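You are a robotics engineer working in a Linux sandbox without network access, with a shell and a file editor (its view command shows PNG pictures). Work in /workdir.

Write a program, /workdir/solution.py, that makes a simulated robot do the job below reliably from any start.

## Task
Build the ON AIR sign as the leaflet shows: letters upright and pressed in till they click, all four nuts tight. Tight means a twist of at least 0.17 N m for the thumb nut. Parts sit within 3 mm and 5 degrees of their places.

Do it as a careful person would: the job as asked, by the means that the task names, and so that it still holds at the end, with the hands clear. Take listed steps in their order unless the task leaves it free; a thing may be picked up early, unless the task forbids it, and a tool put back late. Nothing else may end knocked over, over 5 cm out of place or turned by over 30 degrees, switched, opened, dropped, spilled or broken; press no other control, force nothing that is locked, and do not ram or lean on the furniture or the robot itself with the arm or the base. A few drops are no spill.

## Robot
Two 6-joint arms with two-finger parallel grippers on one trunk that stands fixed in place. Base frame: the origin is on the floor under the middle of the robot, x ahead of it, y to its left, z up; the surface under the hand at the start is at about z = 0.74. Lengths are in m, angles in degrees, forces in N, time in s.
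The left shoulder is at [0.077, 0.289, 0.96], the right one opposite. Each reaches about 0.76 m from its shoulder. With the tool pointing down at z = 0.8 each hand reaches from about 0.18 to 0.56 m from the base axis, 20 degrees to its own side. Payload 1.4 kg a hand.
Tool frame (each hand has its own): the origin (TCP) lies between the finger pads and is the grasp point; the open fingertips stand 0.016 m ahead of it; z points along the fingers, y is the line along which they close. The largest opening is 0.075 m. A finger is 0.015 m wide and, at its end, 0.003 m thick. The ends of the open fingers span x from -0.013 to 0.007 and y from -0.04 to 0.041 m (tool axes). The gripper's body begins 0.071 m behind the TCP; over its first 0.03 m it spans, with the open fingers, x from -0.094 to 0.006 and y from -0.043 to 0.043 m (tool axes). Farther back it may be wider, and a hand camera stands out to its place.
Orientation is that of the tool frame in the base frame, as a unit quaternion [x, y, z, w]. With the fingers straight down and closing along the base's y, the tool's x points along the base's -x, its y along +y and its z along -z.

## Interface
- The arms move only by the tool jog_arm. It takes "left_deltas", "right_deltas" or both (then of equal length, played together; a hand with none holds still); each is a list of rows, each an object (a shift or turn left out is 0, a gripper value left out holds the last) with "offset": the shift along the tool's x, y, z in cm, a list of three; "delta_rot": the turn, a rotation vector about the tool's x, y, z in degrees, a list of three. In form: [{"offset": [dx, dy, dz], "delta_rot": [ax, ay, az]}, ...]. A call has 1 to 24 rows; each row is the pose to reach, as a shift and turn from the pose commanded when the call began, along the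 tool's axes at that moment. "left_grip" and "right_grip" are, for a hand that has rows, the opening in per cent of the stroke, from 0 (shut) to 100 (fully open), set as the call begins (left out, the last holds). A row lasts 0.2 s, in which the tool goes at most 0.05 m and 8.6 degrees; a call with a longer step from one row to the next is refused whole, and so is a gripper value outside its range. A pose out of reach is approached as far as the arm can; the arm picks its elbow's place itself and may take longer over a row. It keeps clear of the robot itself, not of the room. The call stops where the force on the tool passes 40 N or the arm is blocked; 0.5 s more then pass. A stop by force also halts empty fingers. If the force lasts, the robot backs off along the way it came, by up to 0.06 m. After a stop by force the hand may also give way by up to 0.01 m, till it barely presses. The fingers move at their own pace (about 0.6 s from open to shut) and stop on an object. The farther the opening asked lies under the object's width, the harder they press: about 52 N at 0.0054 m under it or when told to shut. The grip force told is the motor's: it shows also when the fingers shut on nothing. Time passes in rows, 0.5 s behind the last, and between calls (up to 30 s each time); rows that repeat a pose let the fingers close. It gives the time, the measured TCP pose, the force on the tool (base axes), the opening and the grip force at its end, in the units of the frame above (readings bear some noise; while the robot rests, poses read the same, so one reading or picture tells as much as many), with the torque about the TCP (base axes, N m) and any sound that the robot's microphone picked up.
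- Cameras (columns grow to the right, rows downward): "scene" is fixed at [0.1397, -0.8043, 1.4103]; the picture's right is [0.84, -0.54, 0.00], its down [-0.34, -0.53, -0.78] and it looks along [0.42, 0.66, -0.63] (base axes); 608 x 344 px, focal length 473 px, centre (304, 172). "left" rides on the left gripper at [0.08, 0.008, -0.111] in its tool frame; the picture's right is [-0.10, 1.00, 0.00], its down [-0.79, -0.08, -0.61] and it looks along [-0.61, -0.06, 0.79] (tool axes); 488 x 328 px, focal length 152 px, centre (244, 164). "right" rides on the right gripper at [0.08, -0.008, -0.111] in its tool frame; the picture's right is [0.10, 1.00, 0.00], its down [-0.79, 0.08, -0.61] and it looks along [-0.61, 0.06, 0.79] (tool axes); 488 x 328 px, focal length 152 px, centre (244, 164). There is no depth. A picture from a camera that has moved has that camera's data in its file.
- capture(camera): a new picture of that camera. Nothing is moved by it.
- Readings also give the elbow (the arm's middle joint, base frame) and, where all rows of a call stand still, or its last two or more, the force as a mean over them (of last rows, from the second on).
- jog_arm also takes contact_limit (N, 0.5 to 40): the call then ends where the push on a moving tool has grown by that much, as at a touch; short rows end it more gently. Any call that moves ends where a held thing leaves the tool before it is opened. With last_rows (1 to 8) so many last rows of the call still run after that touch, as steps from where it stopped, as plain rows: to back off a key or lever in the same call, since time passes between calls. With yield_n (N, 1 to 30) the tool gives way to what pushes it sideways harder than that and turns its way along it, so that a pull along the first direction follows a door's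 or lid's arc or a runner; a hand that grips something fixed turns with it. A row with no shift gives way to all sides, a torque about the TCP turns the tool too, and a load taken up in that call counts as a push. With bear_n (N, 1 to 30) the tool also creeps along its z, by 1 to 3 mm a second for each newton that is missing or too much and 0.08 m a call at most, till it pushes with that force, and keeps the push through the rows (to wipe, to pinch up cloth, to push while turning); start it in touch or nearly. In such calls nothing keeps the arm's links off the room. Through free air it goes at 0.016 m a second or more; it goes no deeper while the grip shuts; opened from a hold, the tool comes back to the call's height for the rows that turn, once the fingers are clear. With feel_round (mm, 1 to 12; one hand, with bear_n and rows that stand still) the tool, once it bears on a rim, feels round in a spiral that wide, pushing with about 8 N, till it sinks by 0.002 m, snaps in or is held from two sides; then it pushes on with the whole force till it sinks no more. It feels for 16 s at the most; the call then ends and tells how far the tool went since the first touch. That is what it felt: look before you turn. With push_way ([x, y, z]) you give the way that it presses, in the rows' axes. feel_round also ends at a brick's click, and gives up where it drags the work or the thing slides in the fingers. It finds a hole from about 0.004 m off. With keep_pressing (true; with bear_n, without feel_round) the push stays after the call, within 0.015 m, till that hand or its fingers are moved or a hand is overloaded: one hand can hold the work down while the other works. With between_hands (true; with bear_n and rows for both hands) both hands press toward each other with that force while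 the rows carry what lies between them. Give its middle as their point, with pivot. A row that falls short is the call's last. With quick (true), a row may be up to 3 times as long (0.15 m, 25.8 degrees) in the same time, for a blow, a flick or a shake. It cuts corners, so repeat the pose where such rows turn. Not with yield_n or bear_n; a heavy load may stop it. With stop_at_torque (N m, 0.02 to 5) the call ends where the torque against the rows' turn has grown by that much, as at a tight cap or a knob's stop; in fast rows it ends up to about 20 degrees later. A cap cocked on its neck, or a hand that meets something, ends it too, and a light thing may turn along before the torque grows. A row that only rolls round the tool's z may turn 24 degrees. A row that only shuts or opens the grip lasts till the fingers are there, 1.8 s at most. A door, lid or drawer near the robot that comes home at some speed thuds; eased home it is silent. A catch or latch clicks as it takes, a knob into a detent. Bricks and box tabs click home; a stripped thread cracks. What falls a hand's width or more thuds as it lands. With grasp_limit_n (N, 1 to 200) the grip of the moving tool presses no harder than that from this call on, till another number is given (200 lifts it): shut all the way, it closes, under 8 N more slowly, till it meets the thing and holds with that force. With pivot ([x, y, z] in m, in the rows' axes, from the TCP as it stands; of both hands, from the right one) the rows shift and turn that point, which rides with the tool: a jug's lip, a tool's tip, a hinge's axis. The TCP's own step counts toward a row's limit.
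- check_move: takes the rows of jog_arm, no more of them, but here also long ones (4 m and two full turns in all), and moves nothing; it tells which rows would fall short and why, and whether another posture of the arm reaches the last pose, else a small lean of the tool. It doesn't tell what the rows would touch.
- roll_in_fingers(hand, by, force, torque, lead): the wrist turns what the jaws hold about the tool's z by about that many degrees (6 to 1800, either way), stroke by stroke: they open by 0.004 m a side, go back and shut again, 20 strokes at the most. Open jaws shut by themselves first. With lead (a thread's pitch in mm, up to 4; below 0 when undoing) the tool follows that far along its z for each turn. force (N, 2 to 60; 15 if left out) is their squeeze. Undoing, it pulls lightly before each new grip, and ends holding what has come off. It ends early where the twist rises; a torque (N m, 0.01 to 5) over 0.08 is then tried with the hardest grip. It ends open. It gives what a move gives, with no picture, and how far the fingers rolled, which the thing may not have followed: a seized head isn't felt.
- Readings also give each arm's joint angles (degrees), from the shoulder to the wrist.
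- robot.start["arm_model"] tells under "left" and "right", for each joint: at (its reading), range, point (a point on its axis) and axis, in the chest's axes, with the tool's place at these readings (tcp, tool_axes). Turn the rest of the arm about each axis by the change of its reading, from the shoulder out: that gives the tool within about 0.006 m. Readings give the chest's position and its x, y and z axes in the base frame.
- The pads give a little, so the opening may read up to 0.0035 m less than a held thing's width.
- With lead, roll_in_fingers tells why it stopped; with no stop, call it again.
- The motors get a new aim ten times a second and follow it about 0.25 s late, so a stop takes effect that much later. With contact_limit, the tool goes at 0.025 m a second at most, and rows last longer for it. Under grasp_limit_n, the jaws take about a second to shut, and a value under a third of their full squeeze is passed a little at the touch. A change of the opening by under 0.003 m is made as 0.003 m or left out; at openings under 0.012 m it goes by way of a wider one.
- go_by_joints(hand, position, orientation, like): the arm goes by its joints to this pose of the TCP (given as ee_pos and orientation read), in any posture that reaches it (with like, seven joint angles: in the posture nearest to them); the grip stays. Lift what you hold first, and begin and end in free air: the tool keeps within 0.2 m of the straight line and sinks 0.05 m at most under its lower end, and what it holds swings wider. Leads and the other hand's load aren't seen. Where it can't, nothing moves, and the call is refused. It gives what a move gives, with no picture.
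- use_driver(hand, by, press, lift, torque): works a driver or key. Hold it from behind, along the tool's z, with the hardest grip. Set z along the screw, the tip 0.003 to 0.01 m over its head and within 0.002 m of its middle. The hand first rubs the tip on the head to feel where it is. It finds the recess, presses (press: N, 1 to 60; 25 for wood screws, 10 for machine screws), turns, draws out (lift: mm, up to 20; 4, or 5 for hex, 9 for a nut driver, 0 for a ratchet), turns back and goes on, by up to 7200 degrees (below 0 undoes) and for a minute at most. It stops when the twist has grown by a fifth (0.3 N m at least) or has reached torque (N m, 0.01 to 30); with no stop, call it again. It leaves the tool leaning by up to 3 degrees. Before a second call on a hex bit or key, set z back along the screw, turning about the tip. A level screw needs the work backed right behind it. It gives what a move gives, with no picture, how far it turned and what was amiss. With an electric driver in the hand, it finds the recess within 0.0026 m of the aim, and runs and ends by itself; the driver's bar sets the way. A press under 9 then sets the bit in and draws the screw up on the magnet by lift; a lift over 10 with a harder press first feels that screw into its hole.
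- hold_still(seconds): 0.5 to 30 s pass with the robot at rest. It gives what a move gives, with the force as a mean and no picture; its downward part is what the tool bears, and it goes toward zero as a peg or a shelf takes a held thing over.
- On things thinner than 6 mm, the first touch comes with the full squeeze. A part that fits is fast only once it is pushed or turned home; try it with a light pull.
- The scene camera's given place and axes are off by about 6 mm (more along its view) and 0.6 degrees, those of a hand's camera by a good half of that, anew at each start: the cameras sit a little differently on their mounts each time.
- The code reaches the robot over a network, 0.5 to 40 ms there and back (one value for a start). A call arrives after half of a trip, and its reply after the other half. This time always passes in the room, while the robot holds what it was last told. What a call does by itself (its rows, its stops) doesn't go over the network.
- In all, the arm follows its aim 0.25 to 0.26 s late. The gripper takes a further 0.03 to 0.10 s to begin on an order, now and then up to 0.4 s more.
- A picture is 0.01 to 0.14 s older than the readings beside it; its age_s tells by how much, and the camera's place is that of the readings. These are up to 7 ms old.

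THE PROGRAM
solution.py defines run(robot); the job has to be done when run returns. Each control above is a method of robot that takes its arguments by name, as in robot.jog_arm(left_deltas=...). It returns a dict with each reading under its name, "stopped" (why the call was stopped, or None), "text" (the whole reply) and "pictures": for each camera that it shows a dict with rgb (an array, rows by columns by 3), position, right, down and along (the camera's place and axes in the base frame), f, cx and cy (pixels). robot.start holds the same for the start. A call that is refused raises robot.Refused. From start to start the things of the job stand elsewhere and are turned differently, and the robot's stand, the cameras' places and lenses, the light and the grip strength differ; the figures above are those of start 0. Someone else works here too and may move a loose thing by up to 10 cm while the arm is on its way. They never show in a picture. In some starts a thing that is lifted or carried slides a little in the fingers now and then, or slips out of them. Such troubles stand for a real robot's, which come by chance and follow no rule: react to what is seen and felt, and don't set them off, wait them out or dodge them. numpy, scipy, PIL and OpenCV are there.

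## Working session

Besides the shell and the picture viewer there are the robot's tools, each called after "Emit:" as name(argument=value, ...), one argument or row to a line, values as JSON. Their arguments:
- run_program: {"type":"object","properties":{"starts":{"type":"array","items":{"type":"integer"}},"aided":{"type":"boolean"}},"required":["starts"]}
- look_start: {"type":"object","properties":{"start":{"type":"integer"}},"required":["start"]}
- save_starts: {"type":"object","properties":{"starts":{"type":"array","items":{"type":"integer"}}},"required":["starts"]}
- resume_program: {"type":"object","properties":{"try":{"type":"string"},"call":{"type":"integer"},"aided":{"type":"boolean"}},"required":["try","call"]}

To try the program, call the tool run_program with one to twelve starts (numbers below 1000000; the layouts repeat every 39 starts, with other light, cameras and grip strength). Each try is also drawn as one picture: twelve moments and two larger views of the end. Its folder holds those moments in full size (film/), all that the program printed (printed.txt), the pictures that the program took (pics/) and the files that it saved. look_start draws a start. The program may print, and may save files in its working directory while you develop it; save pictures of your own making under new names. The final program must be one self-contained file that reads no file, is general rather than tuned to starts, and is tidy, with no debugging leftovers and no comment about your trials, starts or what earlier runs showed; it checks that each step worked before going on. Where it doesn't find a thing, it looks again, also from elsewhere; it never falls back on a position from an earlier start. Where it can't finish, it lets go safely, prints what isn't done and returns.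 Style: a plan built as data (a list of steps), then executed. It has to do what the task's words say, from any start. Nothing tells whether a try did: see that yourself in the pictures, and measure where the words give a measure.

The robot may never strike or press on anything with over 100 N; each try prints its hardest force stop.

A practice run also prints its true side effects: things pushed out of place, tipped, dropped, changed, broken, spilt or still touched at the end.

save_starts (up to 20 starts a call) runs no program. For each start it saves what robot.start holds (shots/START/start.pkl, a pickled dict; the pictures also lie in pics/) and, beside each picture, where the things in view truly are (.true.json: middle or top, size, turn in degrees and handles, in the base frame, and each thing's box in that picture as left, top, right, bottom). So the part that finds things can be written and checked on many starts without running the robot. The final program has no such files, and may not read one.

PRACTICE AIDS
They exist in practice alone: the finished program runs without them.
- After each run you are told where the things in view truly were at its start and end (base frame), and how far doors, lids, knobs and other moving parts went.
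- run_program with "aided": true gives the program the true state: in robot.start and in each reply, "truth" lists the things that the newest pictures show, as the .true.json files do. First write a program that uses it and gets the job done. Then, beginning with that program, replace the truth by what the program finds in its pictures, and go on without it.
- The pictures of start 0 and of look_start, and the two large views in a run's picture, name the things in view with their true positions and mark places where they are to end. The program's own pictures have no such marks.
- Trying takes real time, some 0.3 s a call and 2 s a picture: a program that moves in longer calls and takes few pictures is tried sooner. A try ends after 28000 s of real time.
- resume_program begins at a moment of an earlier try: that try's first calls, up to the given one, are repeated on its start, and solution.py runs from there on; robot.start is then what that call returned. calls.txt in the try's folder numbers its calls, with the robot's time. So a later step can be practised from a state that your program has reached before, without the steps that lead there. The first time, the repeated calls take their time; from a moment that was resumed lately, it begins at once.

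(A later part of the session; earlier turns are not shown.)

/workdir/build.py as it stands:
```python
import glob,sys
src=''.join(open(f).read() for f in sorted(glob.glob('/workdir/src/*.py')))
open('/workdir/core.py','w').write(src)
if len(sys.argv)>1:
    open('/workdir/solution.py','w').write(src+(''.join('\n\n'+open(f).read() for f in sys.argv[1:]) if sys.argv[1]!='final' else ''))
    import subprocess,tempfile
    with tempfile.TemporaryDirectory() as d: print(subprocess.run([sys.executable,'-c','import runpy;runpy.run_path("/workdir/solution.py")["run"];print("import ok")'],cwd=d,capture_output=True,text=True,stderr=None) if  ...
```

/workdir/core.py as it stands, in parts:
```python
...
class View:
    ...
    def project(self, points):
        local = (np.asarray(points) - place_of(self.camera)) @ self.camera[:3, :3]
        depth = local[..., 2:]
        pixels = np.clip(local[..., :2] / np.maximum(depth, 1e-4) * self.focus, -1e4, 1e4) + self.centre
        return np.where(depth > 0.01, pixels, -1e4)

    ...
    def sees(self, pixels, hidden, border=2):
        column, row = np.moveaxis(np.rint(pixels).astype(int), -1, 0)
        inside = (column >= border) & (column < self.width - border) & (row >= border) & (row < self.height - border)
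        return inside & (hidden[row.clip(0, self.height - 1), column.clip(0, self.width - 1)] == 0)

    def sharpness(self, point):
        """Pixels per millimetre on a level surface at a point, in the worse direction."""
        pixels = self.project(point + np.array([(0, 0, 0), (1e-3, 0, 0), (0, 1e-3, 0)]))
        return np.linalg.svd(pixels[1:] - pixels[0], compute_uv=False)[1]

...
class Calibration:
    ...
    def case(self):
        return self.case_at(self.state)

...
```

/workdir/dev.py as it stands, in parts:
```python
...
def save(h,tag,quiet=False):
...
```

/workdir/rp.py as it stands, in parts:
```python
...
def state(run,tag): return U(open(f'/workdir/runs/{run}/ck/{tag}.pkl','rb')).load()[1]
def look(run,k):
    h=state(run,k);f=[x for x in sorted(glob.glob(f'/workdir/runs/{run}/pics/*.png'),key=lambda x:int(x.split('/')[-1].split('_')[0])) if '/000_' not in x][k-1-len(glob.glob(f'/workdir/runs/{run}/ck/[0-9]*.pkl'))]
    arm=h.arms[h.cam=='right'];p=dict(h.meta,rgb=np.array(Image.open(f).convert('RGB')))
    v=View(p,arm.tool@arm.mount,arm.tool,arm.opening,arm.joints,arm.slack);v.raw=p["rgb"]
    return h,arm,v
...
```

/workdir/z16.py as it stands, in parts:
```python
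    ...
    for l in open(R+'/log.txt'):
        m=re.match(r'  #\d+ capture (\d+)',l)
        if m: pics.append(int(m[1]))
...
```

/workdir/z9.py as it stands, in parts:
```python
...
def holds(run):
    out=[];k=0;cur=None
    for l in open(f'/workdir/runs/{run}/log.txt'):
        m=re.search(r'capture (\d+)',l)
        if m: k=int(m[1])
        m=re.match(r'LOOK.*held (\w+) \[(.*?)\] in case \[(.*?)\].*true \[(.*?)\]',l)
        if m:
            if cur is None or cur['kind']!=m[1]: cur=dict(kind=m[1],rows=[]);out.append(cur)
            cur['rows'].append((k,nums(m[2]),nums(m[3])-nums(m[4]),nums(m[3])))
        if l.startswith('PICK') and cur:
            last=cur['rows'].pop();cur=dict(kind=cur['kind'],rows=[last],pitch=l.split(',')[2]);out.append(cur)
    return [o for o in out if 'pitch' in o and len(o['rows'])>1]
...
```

```bash
cd /workdir; grep -n "^def \|^class \|^@" src/b_vision.py; sed -n '/^class View/,/^def fit_/p' src/b_vision.py | head -90; cat dev.py xr.py | head -150
```

```text
7:class View:
91:@dataclass
92:class Marks:
105:def outline(view, pose, corners, image, hidden, spacing, **options):
111:def letter_marks(view, letter, hidden, offset=(0, 0, 0), contrast=0.15):
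122:def measure(view, pose, marks, reach):
160:@dataclass
161:class Fit:
173:def spread(shift_sigma, turn_sigma):
178:def fit_pose(view, marks_at, start, covariance, reaches=(4, 2, 1.5)):
204:def fit_fingers(view, covariance):
214:def fit_tile(view, letter, start, covariance, hidden, blurs=(1.5, 0.7, 0, 0, 0)):
248:@dataclass
249:class Painting:
261:def fit_ring(view, kind, start, sigma, hidden, margin=0.005):
307:def is_ring(kind, painting, expected=False):
322:def ring_on_stud(kind, stud, view, case):
336:def fit_case(view, start, covariance, letters, others, reaches, covered=False):
356:class Plan:
373:def stencil(reach, cell, yaw=0.0):
381:def mean_under(image, mask):
386:def find_case(view, doubt, letters=""):
405:def hue_of(rgb):
410:def saturation_of(rgb):
414:def peaks(score, least, spacing, most):
420:@functools.lru_cache(None)
421:def letter_stencil(letter, cell, yaw):
428:def find_tiles(view, letters, hidden, astray=False):
454:def find_rings(view, kind, hidden, expected=()):
481:def fit_cover(view, corners, start, covariance, others, reaches):
488:def find_stand(views):
504:def find_leaflet(views, nearest):
class View:
    """A hand camera's picture, white-balanced on the table, and the pose it was taken from."""

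    def __init__(self, picture, camera, tool, opening, joints=None, slack=0.0):
        self.camera, self.tool, self.opening, self.joints, self.slack = camera, tool, opening, joints, slack
        self.focus = picture["f"]
        self.centre = np.array([picture["cx"], picture["cy"]]) - 0.5
        raw = np.asarray(picture["rgb"], np.float32)
        self.height, self.width = raw.shape[:2]
        self.gripper = np.zeros(raw.shape[:2], np.uint8)
        for shape in [on_finger(FINGER, sign, opening) for sign in (-1, 1)] + [GRIPPER_BODY]:
            self.blot(self.gripper, carry(tool, shape))
        self.rgb = raw / self.table_colour(raw)
        self.grey = self.rgb.mean(axis=2)

    def table_colour(self, raw):
        grid = np.mgrid[0.2:0.72:0.01, -0.6:0.6:0.01, TABLE:TABLE + 0.001].reshape(3, -1).T
        pixels = self.project(grid)
        pixels = pixels[self.sees(pixels, self.gripper)]
        colours = self.sample(raw, pixels) if len(pixels) > 30 else raw[::4, ::4].reshape(-1, 3)
        low, high = np.percentile(colours.min(axis=1), (60, 90))
        bright = (colours.min(axis=1) >= low) & (colours.min(axis=1) <= high)
        return np.maximum(np.median(colours[bright], axis=0), 40).astype(np.float32)

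    def project(self, points):
        local = (np.asarray(points) - place_of(self.camera)) @ self.camera[:3, :3]
        depth = local[..., 2:]
        pixels = np.clip(local[..., :2] / np.maximum(depth, 1e-4) * self.focus, -1e4, 1e4) + self.centre
        return np.where(depth > 0.01, pixels, -1e4)

    def on_plane(self, pixel, z):
        ray = self.camera[:3, :3] @ np.append((pixel - self.centre) / self.focus, 1)
        return place_of(self.camera) + ray * (z - self.camera[2, 3]) / ray[2]

    def window(self, points):
        """The pixels of a box round some points, and their lines of sight."""
        outer = self.project(points).clip(-50, (self.width + 50, self.height + 50))
        pixels = np.stack(np.meshgrid(*(np.arange(int(a) - 1, int(b) + 3) for a, b in zip(outer.min(axis=0), outer.max(axis=0)))), axis=-1)
        rays = np.dstack([(pixels - self.centre) / self.focus, np.ones(pixels.shape[:2])]) @ self.camera[:3, :3].T
        return pixels, rays / norm(rays)[..., None]

    def sees(self, pixels, hidden, border=2):
        column, row = np.moveaxis(np.rint(pixels).astype(int), -1, 0)
        inside = (column >= border) & (column < self.width - border) & (row >= border) & (row < self.height - border)
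        return inside & (hidden[row.clip(0, self.height - 1), column.clip(0, self.width - 1)] == 0)

    def sharpness(self, point):
        """Pixels per millimetre on a level surface at a point, in the worse direction."""
        pixels = self.project(point + np.array([(0, 0, 0), (1e-3, 0, 0), (0, 1e-3, 0)]))
        return np.linalg.svd(pixels[1:] - pixels[0], compute_uv=False)[1]

    def blot(self, mask, corners, border=2):
        """Marks a convex thing in a mask."""
        pixels = self.project(corners)
        if pixels.min() > -5e3:
            hull = cv2.convexHull(np.rint(pixels).astype(np.int32))
            cv2.fillConvexPoly(mask, hull, 1)
            cv2.polylines(mask, [hull], True, 1, 2 * border + 1)

    def hiding(self, shapes):
        """The mask of what the gripper and these convex things hide."""
        mask = self.gripper.copy()
        for corners in shapes:
            self.blot(mask, corners)
        return mask

    @staticmethod
    def sample(image, pixels):
        flat = pixels.reshape(-1, 2).astype(np.float32)
        rows = np.resize(flat, (len(flat) // 1024 + 1, 1024, 2))
        values = cv2.remap(image, rows, None, cv2.INTER_CUBIC, borderMode=cv2.BORDER_REPLICATE)
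        return values.reshape((-1,) + image.shape[2:])[:len(flat)].reshape(pixels.shape[:-1] + image.shape[2:])

    def colour(self, rgb):
        """How strongly each pixel shows a colour; greys give zero."""
        direction = np.array(rgb, np.float32) - np.mean(rgb, dtype=np.float32)
        return self.rgb @ (direction / (direction @ direction))

    def tint(self):
        """The pale blue-green cast that the cover gives to what lies behind it."""
        red, green, blue = np.moveaxis(self.rgb, -1, 0)
        return (green - red) / (green + red + 0.2) * 10 * (np.abs(blue - green) < 0.1)


@dataclass
class Marks:
    """Points on lines of a thing, in its own frame. A line of no width is an edge that is bright on
    the right of its direction; one with a width is a bright stripe, flat or round like a tube."""
    points: np.ndarray
    directions: np.ndarray
import pickle,time,os,sys,traceback
np.set_printoptions(precision=2,suppress=True,linewidth=220)
LOG=open('log.txt','w');os.makedirs('ck',exist_ok=True)
def say(*a):
    print(*a,file=LOG,flush=True)
class Spy:
    """counts calls, logs replies"""
    def __init__(s,robot): s.r=robot;s.n=0;s.shots=0;s.hands=None;s.start=robot.start;s.Refused=robot.Refused;s.truth=robot.start.get('truth')
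    def __getattr__(s,k):
        if k.startswith('__') or k=='r': raise AttributeError(k)
        f=getattr(s.r,k)
        def g(**kw):
            r=f(**kw);s.n+=1
            if r.get('truth'): s.truth=r['truth']
            t=r['text']
            if k!='capture':
                h=kw.get('hand') or ('left' if 'left_deltas' in kw else 'right')
                o={a:b for a,b in kw.items() if 'deltas' not in a and a not in('hand','push_way')}
                head=' | '.join(l for l in t.split('\n') if not l.startswith(('time_s','left_','right_','chest ','stops so far','left joints allow','right joints allow')))
                say(f'  #{s.n} {r["time_s"]:.1f} {k[:4]} {h[0]} n={len(kw.get(h+"_deltas",[]))}',o or '',1000*np.array(r[h+'_ee_pos']),'F',r.get(h+'_mean force',r[h+'_wrist_force']),'w',r[h+'_gripper_width'],'T',r[h+'_ft_torque'][2],head[:400])
            else:
                s.shots+=1;say(f'  #{s.n} capture {s.shots}')
                if s.hands: s.hands.truth=s.truth;s.hands.cam=kw['camera'];s.hands.meta={k:v for k,v in r['pictures'][kw['camera']].items() if k!='rgb'};save(s.hands,s.shots,True)
            return r
        return g
def save(h,tag,quiet=False):
    r=h.robot;h.robot=None
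    for a in h.arms: a.robot=None
    class P(pickle.Pickler):
        def persistent_id(s,o): return o.__name__ if isinstance(o,type) and globals().get(o.__name__) is o and o.__module__==Hands.__module__ else None
    with open(f'ck/{tag}.pkl','wb') as f: P(f).dump((r.n,h))
    if not quiet: say('CHECKPOINT',tag,r.n)
    h.robot=r
    for a in h.arms: a.robot=r
def restore(robot,path):
    import pickle as pk
    class U(pk.Unpickler):
        def persistent_load(s,n): return globals()[n]
    n,h=U(open(path,'rb')).load();robot.n=n;h.robot=robot
    for a in h.arms: a.robot=robot
    robot.hands=h
    return h
def mm(T): 
    s=as_step(T);return np.r_[1000*s[:3],s[3:]]
NAMES=dict(zip('ONAIR',['red','orange','yellow','green','blue']))|{'sleeve':'spacer','nut':'thumb','case':'sign case','cover':'clear cover'}
def true(robot,kind): return [(t['centre'],t['yaw'],t['tilt'],t['foot_top_z']) for t in robot.truth or [] if t['name'].startswith(NAMES[kind])]
def traced(cls,name,show):
    f=getattr(cls,name)
    def g(*a,**k):
        t=time.time();r=f(*a,**k)
        try: say(name.upper(),show(r,*a),'(%.1fs)'%(time.time()-t))
        except Exception as e: say(name,'show failed',repr(e))
        return r
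    setattr(cls,name,g)
def _way(r,h,part,*a): return (part.kind,place_of(part.pose)[:2],round(float(r[0]),1))+((r[1].name,r[2].pitch,r[2].width,place_of(r[3])[:2]) if r[1] else ())
traced(Hands,'relay_way',_way)
def _look(r,h,arm):
    o=[] if r[1] is h.bench.case else ['case',mm(inverse(h.bench.case)@r[1])[[0,1,2,5]]]
    if arm.load:
        T=arm.tool@arm.load.pose;o+=['held',arm.load.kind,1000*place_of(arm.load.pose),'in case',mm(inverse(r[1])@T)[:3],'lean %.1f'%lean_of(T)]
        tr=true(h.robot,arm.load.kind);tc=true(h.robot,'case')
        if tr and tc:
            C=shift(*tc[0][0][:2],TABLE)@turn(Z,yaw_of(r[1]));t=min(tr,key=lambda t:norm(np.array(t[0])-place_of(T)))
            o+=['true',1000*carry(inverse(C),[*t[0][:2],t[3][0]]),t[2]]
    return ' '.join(map(str,o))
traced(Hands,'look',_look)
traced(Hands,'pick',lambda r,h,arm,part,hold:(arm.name,part.kind,hold.pitch,hold.width,mm(hold.pose@arm.load.pose)))
def _touch(r,d,*a):
    arm=d.arm;m=inverse(d.goal)@arm.tool;e=1000*(carry(arm.tool,d.points)-carry(d.goal,d.points)).mean(0)
    return '%s %s h %.1f toolxy %s yaw %.1f rock %.1f elbow %.0f'%(arm.name,arm.load and arm.load.kind,1000*r,e[:2]@arm.tool[:2,:2],as_step(m)[5],d.rock,arm.joints[2])
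traced(Descent,'touch',_touch)
traced(Descent,'alight',lambda r,d,tol,height=0.0:(r,1000*d.arm.miss(d.pose(height,d.rock),d.points)))
traced(Hands,'lower',lambda r,h,arm,seat,lip:mm(inverse(h.bench.case@seat)@arm.tool@arm.load.pose))
traced(Hands,'drag_way',lambda r,h,part:(part.kind,place_of(part.pose)[:2])+((r[0].name,'tilt %.0f'%(180-lean_of(r[1])),1000*r[2][:2]) if r else ()))
traced(Hands,'take',lambda r,h,d,part,pose,hold:(d.arm.name,part.kind,hold.pitch,1000*place_of(pose),'lean %.0f'%lean_of(pose)))
traced(Bench,'see_strays',lambda r,b,views:[(p.kind,1000*place_of(p.pose),'lean %.0f'%lean_of(p.pose)) for p in b.loose if p.astray])
T0=time.time();_co=carry_out
def carry_out(hands,step):
    i=PLAN.index(step);say('=====STEP',i,step.title,'cpu %.0f'%time.process_time(),'real %.0f'%(time.time()-T0),'sim',max(a.reply['time_s'] for a in hands.arms));hands.step=i;save(hands,f's{i}')
    try: return _co(hands,step)
    except Exception: say(traceback.format_exc());raise
_sbi=Setback.__init__
def _sb(self,*a): _sbi(self,*a);say('SETBACK',*a,'<',' '.join(f.name for f in traceback.extract_stack()[-6:-1]))
Setback.__init__=_sb
_rec=Hands.recover
def _recover(h): save(h,f'r{h.robot.n}');_rec(h);say('RECOVERED',[(p.kind,np.round(1000*place_of(p.pose)[:2]).astype(int).tolist(),p.sightings) for p in h.bench.loose])
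Hands.recover=_recover
_ts=turn_stroke
def turn_stroke(arm,tools,twists,by_feel):
    n=len(twists);r=_ts(arm,tools,twists,by_feel);say('STROKE',len(tools),r,twists[n:],'miss',1000*arm.miss(tools[r]));return r
_run=run
_H=Hands.__init__
def _init(h,robot): _H(h,robot);robot.hands=h
Hands.__init__=_init
def run(robot): _run(Spy(robot))
def go_on(robot,path,step=None,fix=None,until=99,recover=False):
    robot=Spy(robot);h=restore(robot,'/workdir/runs/'+path+'.pkl')
    if fix: fix(h)
    if recover: h.recover()
    for s in PLAN[h.step if step is None else step:until]:
        if not carry_out(h,s): print('FAILED',s.title);break
    h.withdraw()
```

```bash
cd /workdir; cat src/e_route.py
```

```text
# ---------------------------------------------------------------------------------------------
# Keeping the arms clear of things, and choosing how to hold a part
# ---------------------------------------------------------------------------------------------

def finger_balls():
    """Balls (x, y, z, radius) over a finger, with y counted outward from its gripping face."""
    balls = []
    for z, back, thickness in ((17, -4, 3), (9, -11, 3.6), (1, -18, 5), (-8, -26, 7.5), (-18, -35, 10),
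                               (-30, -47, 15), (-42, -64, 20), (-55, -87, 22)):
        for x in np.linspace(back, 6, min(int((6 - back) / 9) + 2, 8)):
            balls += [(x, y, z, 1.5 + 0.05 * (17 - z)) for y in (0, thickness)]
    return np.array(balls) / 1000


FINGER_BALLS = finger_balls()
HAND_BALLS = np.array([(x, y, z, 12) for x in (-88, -66, -44, -22, 0) for y in (-36, -12, 12, 36) for z in (-76, -94)] +
                      [(-44, 0, z, 36) for z in (-115, -140, -166)] +
                      [(10, 0, -125, 16), (35, 0, -122, 16), (58, 0, -120, 16), (85, 0, -117, 27)]) / 1000
FINGER_FACE = FINGER_BALLS[FINGER_BALLS[:, 1] == 0, :3]
FINGER_SKIM = 0.003
SLAB = box_corners((-0.2, -0.45, 0.80), (0.17, 0.45, 0.865))


def arm_balls(arm, joints, opening):
    """Balls over the fingers, the hand and the links at each of several postures, as centres and radii."""
    tool = arm.true_pose(joints)
    ideal, links = forward(arm.side, joints)
    shoulder, elbow, pitch, yaw = np.moveaxis(carry(tool @ inverse(ideal), links), 1, 0)
    motor = np.cross(pitch - yaw, turn(Z, -arm.side * joints[:, 0])[:, :3, 1])
    hand = np.vstack([np.c_[on_finger(FINGER_BALLS[:, :3], sign, opening), FINGER_BALLS[:, 3]] for sign in (-1, 1)] + [HAND_BALLS])
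    limbs = [yaw - 0.55 * motor] + [pitch + share * (elbow - pitch) for share in (0, 0.2, 0.4, 0.6, 0.8, 1)]
    centres = np.concatenate([carry(tool, hand[:, :3]), np.stack(limbs, axis=1)], axis=1)
    return centres, np.r_[hand[:, 3], np.full(len(limbs), 0.04)], np.linspace(shoulder, elbow, 6, axis=1)


def clearance(arm, joints, opening, obstacles, other, other_joints, load=None):
    """The least gap at each posture between the arm (with the points of its load, in the tool frame) and
    the table, the obstacles and the rest of the robot. Gaps over 0.02 m are not told apart."""
    centres, radii, upper_arm = arm_balls(arm, joints, opening)
    hand, bulky = radii < 0.04, radii > 0.015
    neighbour, sizes, _ = arm_balls(other, other_joints[None], other.opening)
    neighbour, sizes = neighbour[0, sizes > 0.01], sizes[sizes > 0.01]
    gaps = np.minimum((norm(centres[:, bulky, None] - neighbour) - radii[bulky, None] - sizes).min(axis=(1, 2)) - 0.01,
                      (norm(centres[:, bulky & hand, None] - upper_arm[:, None]).min(axis=2) - radii[bulky & hand]).min(axis=1) - 0.05)
    centres[:, radii < 0.01, 2] += FINGER_SKIM
    if load is not None:
        centres, radii = np.concatenate([centres, carry(arm.true_pose(joints), load)], axis=1), np.r_[radii, np.zeros(len(load))]
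    lowest = centres[..., 2] - radii
    gaps = np.minimum(gaps, lowest.min(axis=1) - TABLE).clip(max=0.02)

    def keep_off(corners, rows, columns, local):
        outside = np.maximum(corners[0] - local, local - corners[-1])
        np.minimum.at(gaps, rows, norm(outside.clip(0)) + outside.max(axis=1).clip(max=0) - radii[columns])

    for pose, corners in obstacles:
        low, high = carry(pose, corners).min(axis=0) - 0.02, carry(pose, corners).max(axis=0) + 0.02
        rows, columns = np.nonzero((lowest < high[2]) & (centres[..., 0] + radii > low[0]) & (centres[..., 0] - radii < high[0]))
        keep_off(corners, rows, columns, carry(inverse(pose), centres[rows, columns]))
    as_read = carry(forward(arm.side, joints)[0] @ inverse(arm.true_pose(joints)), centres)
    rows, columns = np.nonzero(as_read[..., 0] - radii < SLAB[-1, 0] + 0.02)
    keep_off(SLAB, rows, columns, as_read[rows, columns])
    return gaps


def surface_points(corners, spacing=0.012):
    """Points over a box."""
    axes = [np.linspace(a, b, int((b - a) / spacing) + 2) for a, b in zip(corners[0], corners[-1])]
    return np.array(list(itertools.product(*axes)))


def route(arm, goal, gaps_at):
    """The lowest clear way to a posture: up, across and down. None if there is none."""
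    best, best_margin = None, -0.008
    clear = arm.tool[2, 3] + 0.02 * (gaps_at(arm.joints[None])[0] < 0.006)
    for level in TABLE + np.array([0.045, 0.065, 0.085, 0.11, 0.135, 0.16, 0.19, 0.22]):
        up, down = arm.way_up(arm.joints, max(level, clear)), arm.way_up(goal, level)[::-1]
        across = np.linspace(up[-1], down[0], 2 + int(np.abs(down[0] - up[-1]).max() / 1.5))
        path = np.vstack([up, across, down])
        places = place_of(forward(arm.side, path)[0])
        gaps, gone = gaps_at(path), np.r_[0, np.cumsum(norm(np.diff(places, axis=0)))]
        wanted = np.minimum(gaps[0] + 0.2 * (gone - 0.04).clip(0), gaps[-1] + 0.2 * (gone[-1] - gone - 0.04).clip(0))
        margin = (gaps - (wanted - 0.002).clip(max=0.016)).min()
        if margin > best_margin + 0.001:
            best, best_margin = np.vstack([up[2::2], up[-1], down[0], down[::-2][::-1]]), margin
        if margin >= 0:
            break
    return best


@dataclass(frozen=True, eq=False)
class Hold:
    """A way to hold a part: the tool's pose in the part's frame, the part's width between the fingers,
    the tool's pitch, and the height of the fingertips above the part's foot."""
    pose: np.ndarray
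    width: float
    pitch: float
    lift: float


def holds_of(kind):
    lift = {"sleeve": 0.006, "nut": 0.0035}.get(kind, 0.0075)
    sides = [(0, 2 * RINGS[kind].radius)] if kind in RINGS else [(0, 0.052), (180, 0.052), (90, 0.042), (270, 0.042)]
    holds = []
    for (yaw, width), pitch in itertools.product(sides, (0, -5, 5, -10, 10, -17, 17, -25, 25, -33, 33, -40, 40, 47)):
        pose = turn(Z, yaw) @ turn(Y, -pitch) @ DOWN @ shift(z=-0.011)
        holds.append(Hold(shift(z=lift - carry(pose, FINGER_FACE)[:, 2].min()) @ pose, width, pitch, lift))
    return holds


def presses():
    """Tool poses that put the lowest point of the shut fingertips at the origin."""
    heading, tilt, roll = np.array(list(itertools.product(range(-90, 91, 10), range(0, 66, 7), range(-135, 136, 15)))).T
    poses = (turn(Z, heading) @ turn(Y, -tilt) @ turn(Z, roll) @ DOWN)[(tilt > 0) | (heading == 0)]
    tips = carry(poses, FINGER_FACE[:5])
    weights = special.softmax(-tips[..., 2:] / 0.001, axis=1)
    poses[:, :3, 3] = -(tips * weights).sum(axis=1)
    return poses


PRESSES = presses()
PRESS_TILTS = 180 - lean_of(PRESSES)


def twins_of(kind):
    """The turns that leave a part looking the same."""
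    return turn(Z, np.arange(0, 360, 15 if kind in RINGS else 180 if kind in SAME_UPSIDE_DOWN else 360))
```

```bash
cd /workdir; sed -n '248,335p;356,385p;405,480p' src/b_vision.py; cat rp.py z51.py
```

```text
@dataclass
class Painting:
    """A ring's fitted pose, the colours of its bore, top and wall and of the ground round it, how much
    that ground varies, and the share of the contrast that is left unexplained."""
    pose: np.ndarray
    bore: np.ndarray
    top: np.ndarray
    wall: np.ndarray
    ground: np.ndarray
    clutter: float
    unexplained: float


def fit_ring(view, kind, start, sigma, hidden, margin=0.005):
    """Shifts a ring until a few shaded colours best explain the pixels within `margin` of it. `sigma` is
    how far it may be off along its own axes. Returns None where it is hidden."""
    ring, offset = RINGS[kind], np.zeros(3)
    if not view.sees(view.project(carry(start, (0, 0, ring.height))), hidden):
        return None
    pixels, rays = view.window(carry(start, np.vstack([circle(ring.radius + 0.009, z, 8) for z in (0, ring.height)])))
    eye, rays = carry(inverse(start), place_of(view.camera)), rays @ start[:3, :3]
    visible, picture = view.sees(pixels, hidden), view.sample(view.rgb, pixels)

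    def within(radius, distance):
        return special.ndtr((radius - distance) / (0.8 * np.hypot(*np.gradient(distance)) + 1e-9))

    def layers_at(at):
        top, foot = ((eye - at)[:2] + rays[..., :2] * (z - (eye - at)[2]) / rays[..., 2:] for z in (ring.height, ring.waist))
        down = foot - top
        nearest = norm(top + down * np.clip(-(top * down).sum(-1) / ((down ** 2).sum(-1) + 1e-12), 0, 1)[..., None])
        bore, face, body = within(ring.bore, norm(top)), within(ring.radius, norm(top)), within(ring.radius, nearest)
        near = within(ring.radius + margin, nearest if margin > 0 else norm(top)) > 0.3
        return np.dstack([bore, face - bore, (body - face).clip(0), 1 - body]), near, (top + foot) / 2 / ring.radius

    def shaded(layers, spots, sectors):
        return np.hstack([layers, 0.5 * spots * layers[:, 1:2], sectors * layers[:, 3:]])

    def best_colours(layers, rgb):
        return np.linalg.solve(layers.T @ layers + 0.1 * np.eye(layers.shape[1]), layers.T @ rgb)

    for _ in range(6):
        layers, near, spots = layers_at(offset)
        use = near & visible
        if use.sum() < max(0.4 * near.sum(), 12):
            return None
        mean, spots = picture[use].mean(axis=0), spots[use]
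        sectors = special.softmax(spots / norm(spots)[:, None] @ circle(12, 0, 10)[:, :2].T, axis=1) - 0.1
        rgb, layers = picture[use] - mean, shaded(layers[use], spots, sectors)
        colours = best_colours(layers, rgb)
        error = (rgb - layers @ colours).ravel()
        slopes = np.array([((shaded(layers_at(offset + step)[0][use], spots, sectors) - layers) @ colours).ravel()
                           for step in 1e-4 * np.eye(3)]) / 1e-4
        weighted = slopes / (error ** 2 + 2 * error.var() + 1e-4) / 3
        prior = 1 / np.broadcast_to(sigma, 3) ** 2
        offset = offset + np.linalg.solve(weighted @ slopes.T + np.diag(prior), weighted @ error - prior * offset)
    contrast = rgb - sectors @ best_colours(sectors, rgb)
    return Painting(start @ shift(*offset), *(mean + colours[:4]), colours[6:].std(), error.var() / contrast.var())


def is_ring(kind, painting, expected=False):
    """Whether a painting shows a ring of this kind. Less will do where one is expected, and the floor
    may show beside one that stands near the table's edge."""
    if painting is None or painting.ground.mean() < 0.3 or saturation_of(painting.ground) > 0.17 + 0.1 * expected:
        return False
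    top, clutter = painting.top, painting.clutter * (painting.pose[0, 3] > TABLE_EDGE + 0.05)
    doubt = painting.unexplained + (-0.15 if expected else clutter)
    if kind == "nut":
        vivid = np.ptp(top) > 0.16 and saturation_of(top) > 0.1 + 2 * saturation_of(painting.ground) * (not expected)
        glaring = top.min() > 0.95 and top[:2].min() > top[2] + 0.08
        return doubt < 0.55 and (vivid and 32 < hue_of(top) < 80 or glaring)
    pale = top.mean() > 0.25 and saturation_of(top) < 0.33 + 0.1 * expected and saturation_of(painting.wall) < 0.3
    return pale and doubt - clutter < 0.27 and doubt + 0.5 * max(painting.bore.mean() / top.mean(), 0.1) < 0.55


def ring_on_stud(kind, stud, view, case):
    """Whether a stud carries a ring, judged where its top would stand out from the case; None if the
    view does not tell."""
    height, image = (COVER_SEAT, view.grey) if kind == "sleeve" else (NUT_SEAT + 0.013, view.colour(BRASS))
    top, ground = (carry(shift(*STUDS[stud]), circle(*ring)) for ring in ((0.0065, height), (0.014, CASE_TOP)))
    eye = carry(inverse(case), place_of(view.camera))
    behind = eye + (top - eye) * (CASE_TOP - eye[2]) / (height - eye[2])
    top = top[(np.abs(behind[:, :2]) < CASE[-1, :2] - 0.001).all(axis=1) | (kind == "nut")]
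    top, ground = (pixels[view.sees(pixels, view.gripper)] for pixels in (view.project(carry(case, ring)) for ring in (top, ground)))
    if min(len(top), len(ground)) < 8 or view.sharpness(carry(case, (*STUDS[stud], height))) < 0.33:
        return None
    return bool(np.percentile(view.sample(image, top), 30) - np.percentile(view.sample(image, ground), 30) > 0.15)


class Plan:
    """A view redrawn from above on a level plane; rows run along x and columns along y."""

    def __init__(self, view, z, cell, low=(0.12, -0.72), high=(0.88, 0.72)):
        self.view, self.z, self.cell, self.low = view, z, cell, np.array(low)
        x, y = np.meshgrid(*(np.arange(a, b, cell, np.float32) for a, b in zip(low, high)), indexing="ij")
        self.pixels = view.project(np.stack([x, y, np.full_like(x, z)], axis=-1)).astype(np.float32)
        self.seen = view.sees(self.pixels, view.gripper)

    def draw(self, image):
        return cv2.remap(image, self.pixels, None, cv2.INTER_LINEAR, borderMode=cv2.BORDER_REPLICATE)

    def pose(self, index, yaw=0.0):
        """The pose on the table under a cell."""
        return shift(*(self.low + self.cell * np.array(index)), TABLE) @ turn(Z, yaw)


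def stencil(reach, cell, yaw=0.0):
    """The cells of a square round a thing's middle, as x and y in the thing's turned frame."""
    steps = np.arange(-round(reach / cell), round(reach / cell) + 1) * cell
    x, y = np.meshgrid(steps, steps, indexing="ij")
    c, s = np.cos(np.radians(yaw)), np.sin(np.radians(yaw))
    return c * x + s * y, c * y - s * x


def mean_under(image, mask):
    """The mean of an image under a mask, for every place of the mask."""
    return cv2.filter2D(image, -1, (mask / mask.sum()).astype(np.float32), borderType=cv2.BORDER_CONSTANT)


def hue_of(rgb):
    red, green, blue = np.moveaxis(np.asarray(rgb), -1, 0)
    return np.degrees(np.arctan2(np.sqrt(3) * (green - blue), 2 * red - green - blue))


def saturation_of(rgb):
    return np.ptp(rgb) / max(np.max(rgb), 0.05)


def peaks(score, least, spacing, most):
    """The cells of the highest local maxima."""
    top = (score > least) & (score >= cv2.dilate(score, np.ones((2 * spacing + 1,) * 2, np.uint8)))
    return np.argwhere(top)[np.argsort(-score[top])[:most]]


@functools.lru_cache(None)
def letter_stencil(letter, cell, yaw):
    x, y = stencil(0.024, cell, yaw)
    strokes = np.vstack([along(line, 0.001)[0] for line in STROKES[letter]])
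    gap = np.hypot(x[..., None] - strokes[:, 0], y[..., None] - strokes[:, 1]).min(axis=-1)
    return np.exp(-0.5 * (gap / (0.55 * TUBE_WIDTH)) ** 2).astype(np.float32)


def find_tiles(view, letters, hidden, astray=False):
    """The tiles of these letters clear of `hidden`, as (letter, pose) pairs: those that lie flat on the
    table, or those astray, which may lie higher and aslant."""
    level, covariance = (0.015, spread(0.015, 12)) if astray else (0.0, spread((0.004, 0.004, 0.001), (0.3, 0.3, 8)))
    plan, found = Plan(view, TABLE + level + TUBE_HEIGHT, 0.002), []
    rgb, disc = plan.draw(view.rgb), np.hypot(*stencil(0.024, plan.cell)) < 0.024
    hue, vivid = hue_of(rgb), view.sees(plan.pixels, hidden) & (np.ptp(rgb, axis=2) > 0.16)
    dark = mean_under((rgb.min(axis=2) < 0.42).astype(np.float32), disc)
    for letter in letters:
        own = vivid & (np.abs(wrapped(hue - hue_of(LETTER_COLOURS[letter]))) < (40 if letter in "IR" else 16))
        share = cv2.GaussianBlur(mean_under(own.astype(np.float32), disc), (0, 0), 2)
        around = mean_under(own.astype(np.float32), np.abs(np.hypot(*stencil(0.05, plan.cell)) - 0.042) < 0.007)
        colour = np.pad(plan.draw(view.colour(LETTER_COLOURS[letter])), 20)
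        for row, column in peaks((share - 2 * around) * (dark > 0.25), 0.08, 12, 4):
            matches = np.array([cv2.matchTemplate(colour[row + 3:row + 38, column + 3:column + 38],
                                                  letter_stencil(letter, plan.cell, yaw), cv2.TM_CCOEFF_NORMED)
                                for yaw in range(0, 360, 10)])
            turns, down, across = np.unravel_index(matches.argmax(), matches.shape)
            guess = shift(z=level) @ plan.pose((row + down - 5, column + across - 5), 10 * turns)
            pose = fit_tile(view, letter, guess, covariance, hidden) if matches.max() > 0.5 and view.sharpness(place_of(guess)) > 0.22 else None
            if pose is not None:
                found.append((letter, pose))
                break
    return found


def find_rings(view, kind, hidden, expected=()):
    """The rings of a kind that stand on the table clear of `hidden`, as (kind, pose) pairs. `expected` are
    the poses at which some were last seen."""
    ring, found = RINGS[kind], []
    plan = Plan(view, TABLE + ring.height, 0.0015, (TABLE_EDGE - 0.02, -0.68), (0.86, 0.68))
    radius = np.hypot(*stencil(0.024, plan.cell))
    bright = mean_under((plan.draw(view.rgb).min(axis=2) > 0.4) + np.float32(0.5) * ~plan.seen, radius > 0.016)
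    clear, light, near = view.sees(plan.pixels, hidden), plan.draw(view.grey), np.hypot(*stencil(0.009, plan.cell))
    sectors = [(near > 0.005) & (near < 0.009) & (stencil(0.009, plan.cell, yaw)[0] > 0.005) for yaw in range(0, 360, 60)]
    bored = np.min([mean_under(light, sector) for sector in sectors], axis=0) - mean_under(light, near < 0.002)
    if kind == "nut":
        brass = plan.draw(view.colour(BRASS)).clip(0, 0.5)
        brassy = mean_under(brass, (radius > ring.bore) & (radius < ring.radius)) - mean_under(brass, radius > 0.018)
        spots = np.vstack([peaks(bored * clear * (brassy > 0.05), 0.05, 8, 10), peaks(brassy * clear, 0.1, 8, 20)])
    else:
        spots = peaks(bored * clear, 0.03, 8, 30)
    guesses = [(plan.pose(index), False) for index in spots if bright[tuple(index)] > 0.25] + [(pose, True) for pose in expected]
    for pose, known in guesses:
        rim = view.project(carry(pose, circle(ring.radius + 0.003, ring.height, 8)))
        fresh = all(flat_gap(pose, other) > 1.5 * ring.radius for _, other in found)
        if fresh and view.sharpness(place_of(pose)) > (0.4 if known else 0.22) and view.sees(rim, 0 * hidden).all():
            painting = fit_ring(view, kind, pose, (0.003, 0.003, 1e-5), hidden)
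            if is_ring(kind, painting, known) and all(flat_gap(painting.pose, other) > 1.5 * ring.radius for _, other in found):
                found.append((kind, painting.pose))
    return found


"""replay: h,arm,view=look(run,k)"""
import pickle,glob,core,dbg,numpy as np,cv2
from core import *
from PIL import Image
class U(pickle.Unpickler):
    def persistent_load(s,n): return getattr(core,n)
def state(run,tag): return U(open(f'/workdir/runs/{run}/ck/{tag}.pkl','rb')).load()[1]
def look(run,k):
    h=state(run,k);f=[x for x in sorted(glob.glob(f'/workdir/runs/{run}/pics/*.png'),key=lambda x:int(x.split('/')[-1].split('_')[0])) if '/000_' not in x][k-1-len(glob.glob(f'/workdir/runs/{run}/ck/[0-9]*.pkl'))]
    arm=h.arms[h.cam=='right'];p=dict(h.meta,rgb=np.array(Image.open(f).convert('RGB')))
    v=View(p,arm.tool@arm.mount,arm.tool,arm.opening,arm.joints,arm.slack);v.raw=p["rgb"]
    return h,arm,v
def mm(T):
    s=as_step(T);return np.r_[1000*s[:3],s[3:]]
from rp import *
import sys
def crop(run,k,pose=None,r=28,sc=7):
    h,arm,v=look(run,k)
    if pose is None:
        if arm.load: c=carry(v.tool@arm.load.pose,(0,0,.01))
        else:
            p=min([p for p in h.bench.loose if p.kind=='nut'],key=lambda p:flat_gap(p.pose,v.tool));c=carry(p.pose,(0,0,.01))
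    else: c=np.array(pose)
    x,y=v.project(c).astype(int);im=np.pad(v.raw,((r,r),(r,r),(0,0)))[y:y+2*r,x:x+2*r]
    return cv2.resize(im,None,fx=sc,fy=sc,interpolation=cv2.INTER_CUBIC)
if __name__=='__main__':
    ims=[crop(sys.argv[1],int(k),r=24) for k in sys.argv[2:]]
    while len(ims)%4: ims.append(0*ims[0])
    Image.fromarray(np.vstack([np.hstack(ims[i:i+4]) for i in range(0,len(ims),4)])).save('v/a.png')
```

```bash
cd /workdir; cat x1.py; grep -h "LANDED\|=====\|capture" runs/064_start2/log.txt | awk '{printf "%s | ", $0} /=====/{print ""}' | cut -c1-600 | tail -12
```

```text
def run(robot):
    robot=Spy(robot);h=Hands(robot);b=h.bench;rng=np.random.default_rng(int(1e4*abs(robot.start['left_ee_pos'][0])))
    for s in PLAN[:6]:
        if not carry_out(h,s): return
    say('=====DROPS')
    for part in [p for p in b.loose if p.kind in RINGS and p.sightings>1]:
        try:
            if part not in b.loose: continue
            stud=b.case@shift(*STUDS[rng.integers(4)],CASE_TOP)
            cost,arm,hold,twin=h.direct_ways(part,part.pose,holds_of(part.kind)[:7])
            if cost>8: continue
            h.pick(arm,part,hold);t=arm.tool
            goal=place_of(b.case@shift(rng.uniform(-.17,.17),rng.uniform(-.04,.04)))[:2] if rng.random()<.4 else t[:2,3]+rng.uniform(-.03,.03,2)
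            T=shift(*(goal-t[:2,3]),.062)@t@turn(Y,rng.uniform(-8,8))
            J=arm.joints_for(T)
            if strain(J)>5 or h.gaps_now(arm,J[None])[0]<.008: T=shift(z=.055)@t;J=arm.joints_for(T)
            h.travel(arm,J);d=(place_of(stud)-place_of(T))[:2];d=.04*d/norm(d);J2=arm.joints_for(shift(*d)@T)
            pace=rng.choice([1,.3])
            if strain(J2)>9 or h.gaps_now(arm,J2[None])[0]<.006: J2=J
            arm.send([J2+arm.lead],opening=hold.width+.012,pace=pace);arm.load=None
            say('DROP',part.kind,1000*place_of(T),'pace',pace,1000*d)
        except Setback as e: say('skip',e);arm.load=None
    h.withdraw();seen={}
    _p=Arm.picture
    def picture(a):
        v=_p(a)
        for t in robot.truth or []:
            if t['name'].startswith(('spacer','thumb')): seen[(t['name'],)+tuple(np.round(t['centre'],2))]=t
        return v
    Arm.picture=picture
    say('=====LOOK');h.mishaps.append((h.arms[0],h.arms[0].tool));h.look_round();say('=====CLOSE')
    tc=true(robot,'case');off=np.array([.008,0,0])
    for t in list(seen.values()):
        say('LANDED',t['name'],t['centre'],t['tilt'],t['yaw'],t['foot_top_z'])
        if t['centre'][2]>.7 and (t['tilt']>5 and not('spacer' in t['name'] and t['tilt']>175) or t['centre'][2]>.755):
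            pts=np.array(t['centre'])+off+box_corners([-.015]*3,[.015]*3)
            try:
                a=h.watch(pts,h.arms);h.look(a);J=a.joints.copy()
                c=shift(*(np.array(t['centre'])+off))
                for ang in (60,-60,35,-35):
                    J=a.joints_for(c@turn(Z,ang)@inverse(c)@a.tool)
                    if strain(J)<3 and h.gaps_now(a,J[None])[0]>.015: h.go(a,J);h.look(a);break
                h.rest(a)
            except Setback as e: say('skip',e)
=====STEP 0 find the case and the parts cpu 0 real 0 sim 0.0 | 
  #4 capture 1 |   #6 capture 2 |   #8 capture 3 |   #10 capture 4 |   #12 capture 5 |   #14 capture 6 |   #16 capture 7 |   #18 capture 8 |   #20 capture 9 |   #23 capture 10 |   #25 capture 11 |   #27 capture 12 |   #29 capture 13 |   #31 capture 14 |   #33 capture 15 |   #35 capture 16 |   #37 capture 17 |   #39 capture 18 | =====STEP 1 press in the letter O cpu 36 real 152 sim 62.9 | 
  #43 capture 19 |   #50 capture 20 |   #53 capture 21 |   #58 capture 22 |   #63 capture 23 |   #71 capture 24 | =====STEP 2 press in the letter N cpu 39 real 207 sim 151.8 | 
  #83 capture 25 |   #90 capture 26 |   #92 capture 27 |   #99 capture 28 |   #105 capture 29 |   #114 capture 30 | =====STEP 3 press in the letter A cpu 42 real 259 sim 219.0 | 
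  #127 capture 31 |   #134 capture 32 |   #136 capture 33 |   #142 capture 34 |   #149 capture 35 |   #157 capture 36 | =====STEP 4 press in the letter I cpu 45 real 319 sim 290.1 | 
  #170 capture 37 |   #177 capture 38 |   #180 capture 39 |   #186 capture 40 |   #195 capture 41 | =====STEP 5 press in the letter R cpu 46 real 367 sim 352.5 | 
  #208 capture 42 |   #216 capture 43 |   #218 capture 44 |   #223 capture 45 |   #228 capture 46 |   #233 capture 47 |   #241 capture 48 | =====DROPS | 
  #253 capture 49 |   #260 capture 50 |   #265 capture 51 |   #272 capture 52 |   #277 capture 53 |   #284 capture 54 |   #289 capture 55 |   #296 capture 56 |   #300 capture 57 |   #302 capture 58 |   #305 capture 59 |   #312 capture 60 |   #316 capture 61 |   #323 capture 62 | =====LOOK | 
  #329 capture 63 |   #331 capture 64 |   #333 capture 65 |   #335 capture 66 |   #337 capture 67 |   #339 capture 68 |   #342 capture 69 |   #344 capture 70 |   #346 capture 71 |   #348 capture 72 |   #350 capture 73 |   #352 capture 74 | =====CLOSE | 
LANDED spacer sleeve [0.218, -0.164, 0.748] 90 90.0 [0.737, 0.76] |   #355 capture 75 |   #357 capture 76 | LANDED spacer sleeve [0.392, -0.18, 0.771] 0 140.0 [0.761, 0.781] |   #360 capture 77 |   #362 capture 78 | LANDED spacer sleeve [0.193, -0.105, 0.75] 0 35.0 [0.74, 0.76] | LANDED spacer sleeve [0.423, -0.503, 0.75] 0 96.0 [0.74, 0.76] | LANDED thumb nut [0.378, -0.39, 0.747] 180 57.0 [0.74, 0.755] |   #365 capture 79 |   #367 capture 80 | LANDED thumb nut [0.441, -0.469, 0.747] 0 -173.0 [0.74, 0.755] | LANDED thumb nut [0.531, 0.001, 0.747] 0 -157.0 [0.74, 0.755] | LANDED thumb nut [0.2
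```

```bash
cd /workdir; cat > w1.py <<'E'
from rp import *
import re,sys
def drops(run):
    L=open(f'runs/{run}/log.txt').read().split('\n');mode=None;looks=[];out=[]
    for l in L:
        if l.startswith('====='): mode=l[5:9]
        m=re.search(r'capture (\d+)',l)
        if m and mode=='LOOK': looks.append(int(m[1]))
        if l.startswith('LANDED'):
            m2=re.match(r'LANDED (\w+ \w+) (\[.*?\]) (\S+) (\S+) (\[.*\])',l)
            out.append(dict(run=run,kind='nut' if 'nut' in m2[1] else 'sleeve',c=np.array(eval(m2[2])),tilt=float(m2[3]),yaw=float(m2[4]),zz=eval(m2[5]),close=[],looks=looks))
        if m and mode=='CLOS': out[-1]['close'].append(int(m[1]))
    return out
ALL=[d for s in (2,5,7,12,18,19,21,24) for d in drops(f'064_start{s}')]
def offset(h):
    t=[t for t in h.truth if t['name'].startswith('sign')]
    return None if not t else np.r_[h.bench.case[:2,3]-t[0]['centre'][:2],0]
def tile(v,c,r=22,size=176,label=''):
    x,y=v.project(c).astype(int);im=np.pad(v.raw,((r,r),(r,r),(0,0)))[max(y,0):y+2*r,max(x,0):x+2*r]
    if im.shape[:2]!=(2*r,2*r): im=np.zeros((2*r,2*r,3),np.uint8)
    im=cv2.resize(im,(size,size),interpolation=cv2.INTER_CUBIC);cv2.putText(im,label,(2,11),0,.38,(255,0,255),1);return im
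def sheet(ims,n=8,f='v/a.png'):
    ims=list(ims)
    while len(ims)%n: ims.append(0*ims[0])
    Image.fromarray(np.vstack([np.hstack(ims[i:i+n]) for i in range(0,len(ims),n)])).save(f)
if __name__=='__main__':
    ims=[]
    for i,d in enumerate(ALL):
        if d['kind']!=sys.argv[1] or not d['close']: continue
        print(i,d['run'],d['c'],d['tilt'],d['yaw'],d['close'])
        h=state(d['run'],d['close'][0]);off=next(o for o in (offset(state(d['run'],k)) for k in d['looks'][::-1]) if o is not None)
        vs=[look(d['run'],k)[2] for k in d['looks']];c=d['c']+off
        vs=[v for v in vs if v.sees(v.project(c),v.gripper,8)];vs.sort(key=lambda v:-v.sharpness(c))
        for v in (vs+[None,None])[:2]+[look(d['run'],k)[2] for k in d['close']]+[None]*(2-len(d['close'])):
            ims.append(np.zeros((176,176,3),np.uint8) if v is None else tile(v,c,label=f"{i} t{d['tilt']:.0f} z{d['c'][2]} s{v.sharpness(c):.2f}"))
    sheet(ims)
E
python3 build.py >/dev/null; python3 w1.py sleeve 2>&1 | tail -20
```

```text
0 064_start2 [ 0.22 -0.16  0.75] 90.0 90.0 [75, 76]
1 064_start2 [ 0.39 -0.18  0.77] 0.0 140.0 [77, 78]
11 064_start5 [ 0.55 -0.28  0.81] 4.0 165.0 [96, 97]
16 064_start7 [ 0.51 -0.27  0.75] 90.0 115.0 [76, 77]
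25 064_start12 [ 0.36 -0.16  0.78] 52.0 -2.0 [90, 91]
26 064_start12 [ 0.2  -0.08  0.75] 90.0 -10.0 [92, 93]
33 064_start18 [ 0.26 -0.03  0.75] 90.0 -7.0 [76, 77]
40 064_start19 [0.33 0.04 0.75] 90.0 -140.0 [75, 76]
42 064_start19 [ 0.43 -0.19  0.75] 90.0 -89.0 [77, 78]
43 064_start19 [0.31 0.13 0.75] 90.0 -34.0 [79, 80]
58 064_start24 [ 0.3  -0.09  0.77] 180.0 49.0 [73, 74]
```

View /workdir/v/a.png

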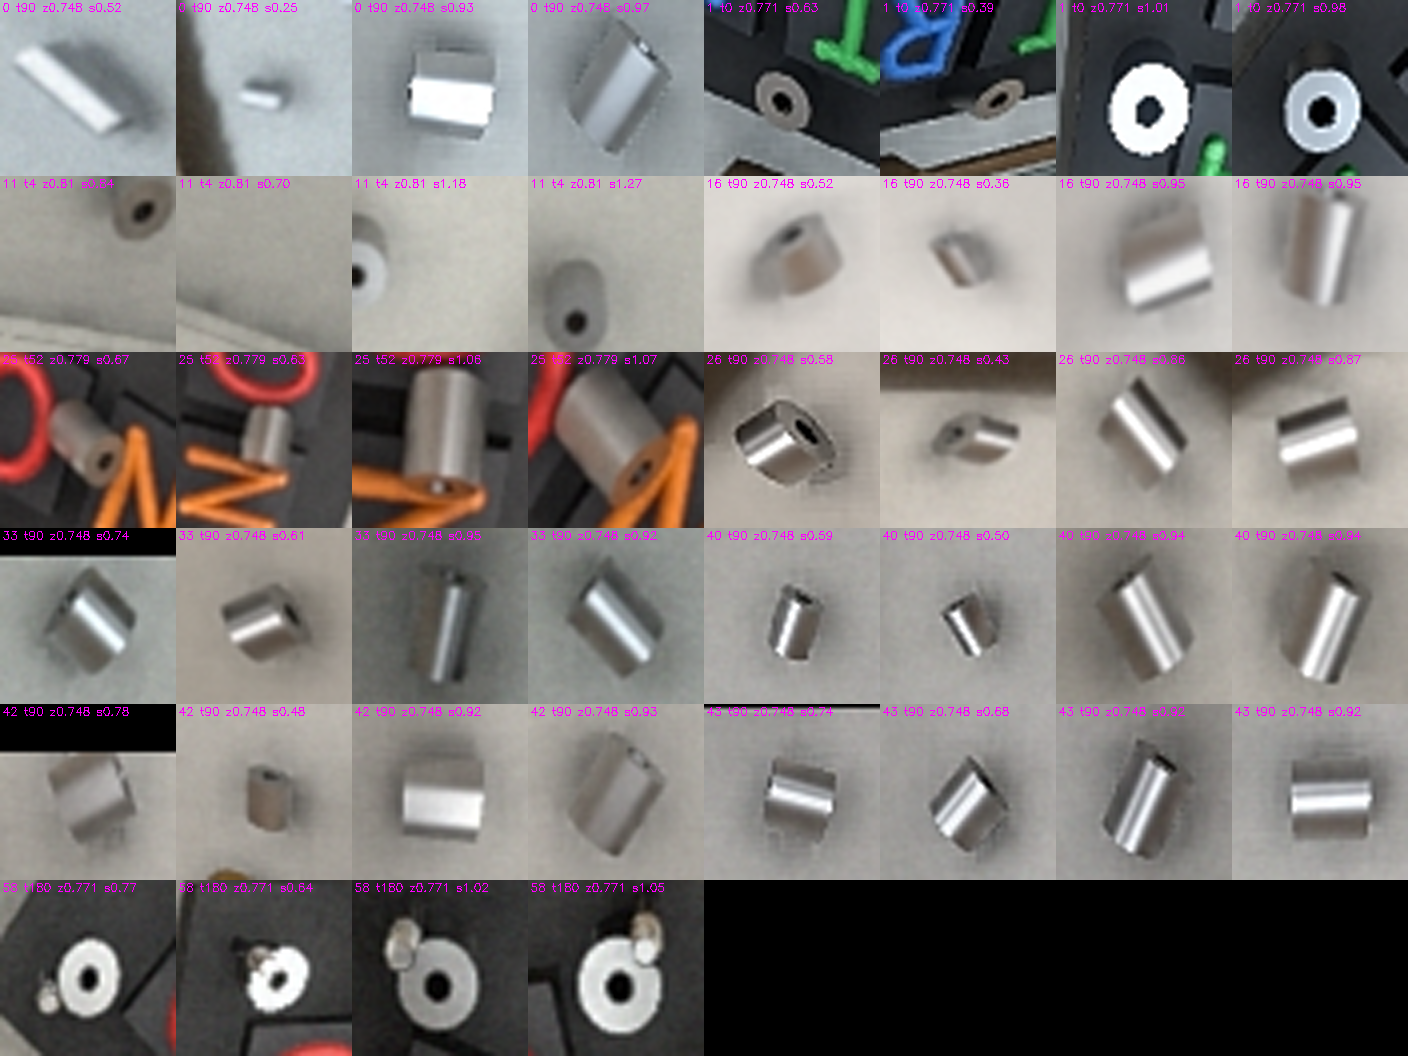

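```bash
cd /workdir; python3 w1.py nut 2>&1 | tail -20
```

```text
4 064_start2 [ 0.38 -0.39  0.75] 180.0 57.0 [79, 80]
7 064_start2 [ 0.27 -0.36  0.81] 7.0 174.0 [81, 82]
12 064_start5 [ 0.37 -0.2   0.79] 90.0 95.0 [98, 99]
13 064_start5 [ 0.41 -0.48  0.75] 180.0 151.0 [100, 101]
20 064_start7 [ 0.55 -0.38  0.75] 180.0 -7.0 [78, 79]
31 064_start12 [ 0.32 -0.2   0.77] 180.0 -124.0 [94, 95]
37 064_start18 [ 0.35 -0.36  0.81] 6.0 -39.0 [78, 79]
46 064_start19 [ 0.48 -0.28  0.81] 5.0 76.0 [81, 82]
53 064_start21 [ 0.45 -0.28  0.75] 90.0 -82.0 [81, 82]
55 064_start21 [ 0.51 -0.29  0.75] 90.0 -15.0 [83, 84]
60 064_start24 [ 0.43 -0.46  0.81] 8.0 -17.0 [75, 76]
61 064_start24 [ 0.54 -0.17  0.75] 133.0 -166.0 [77, 78]
```

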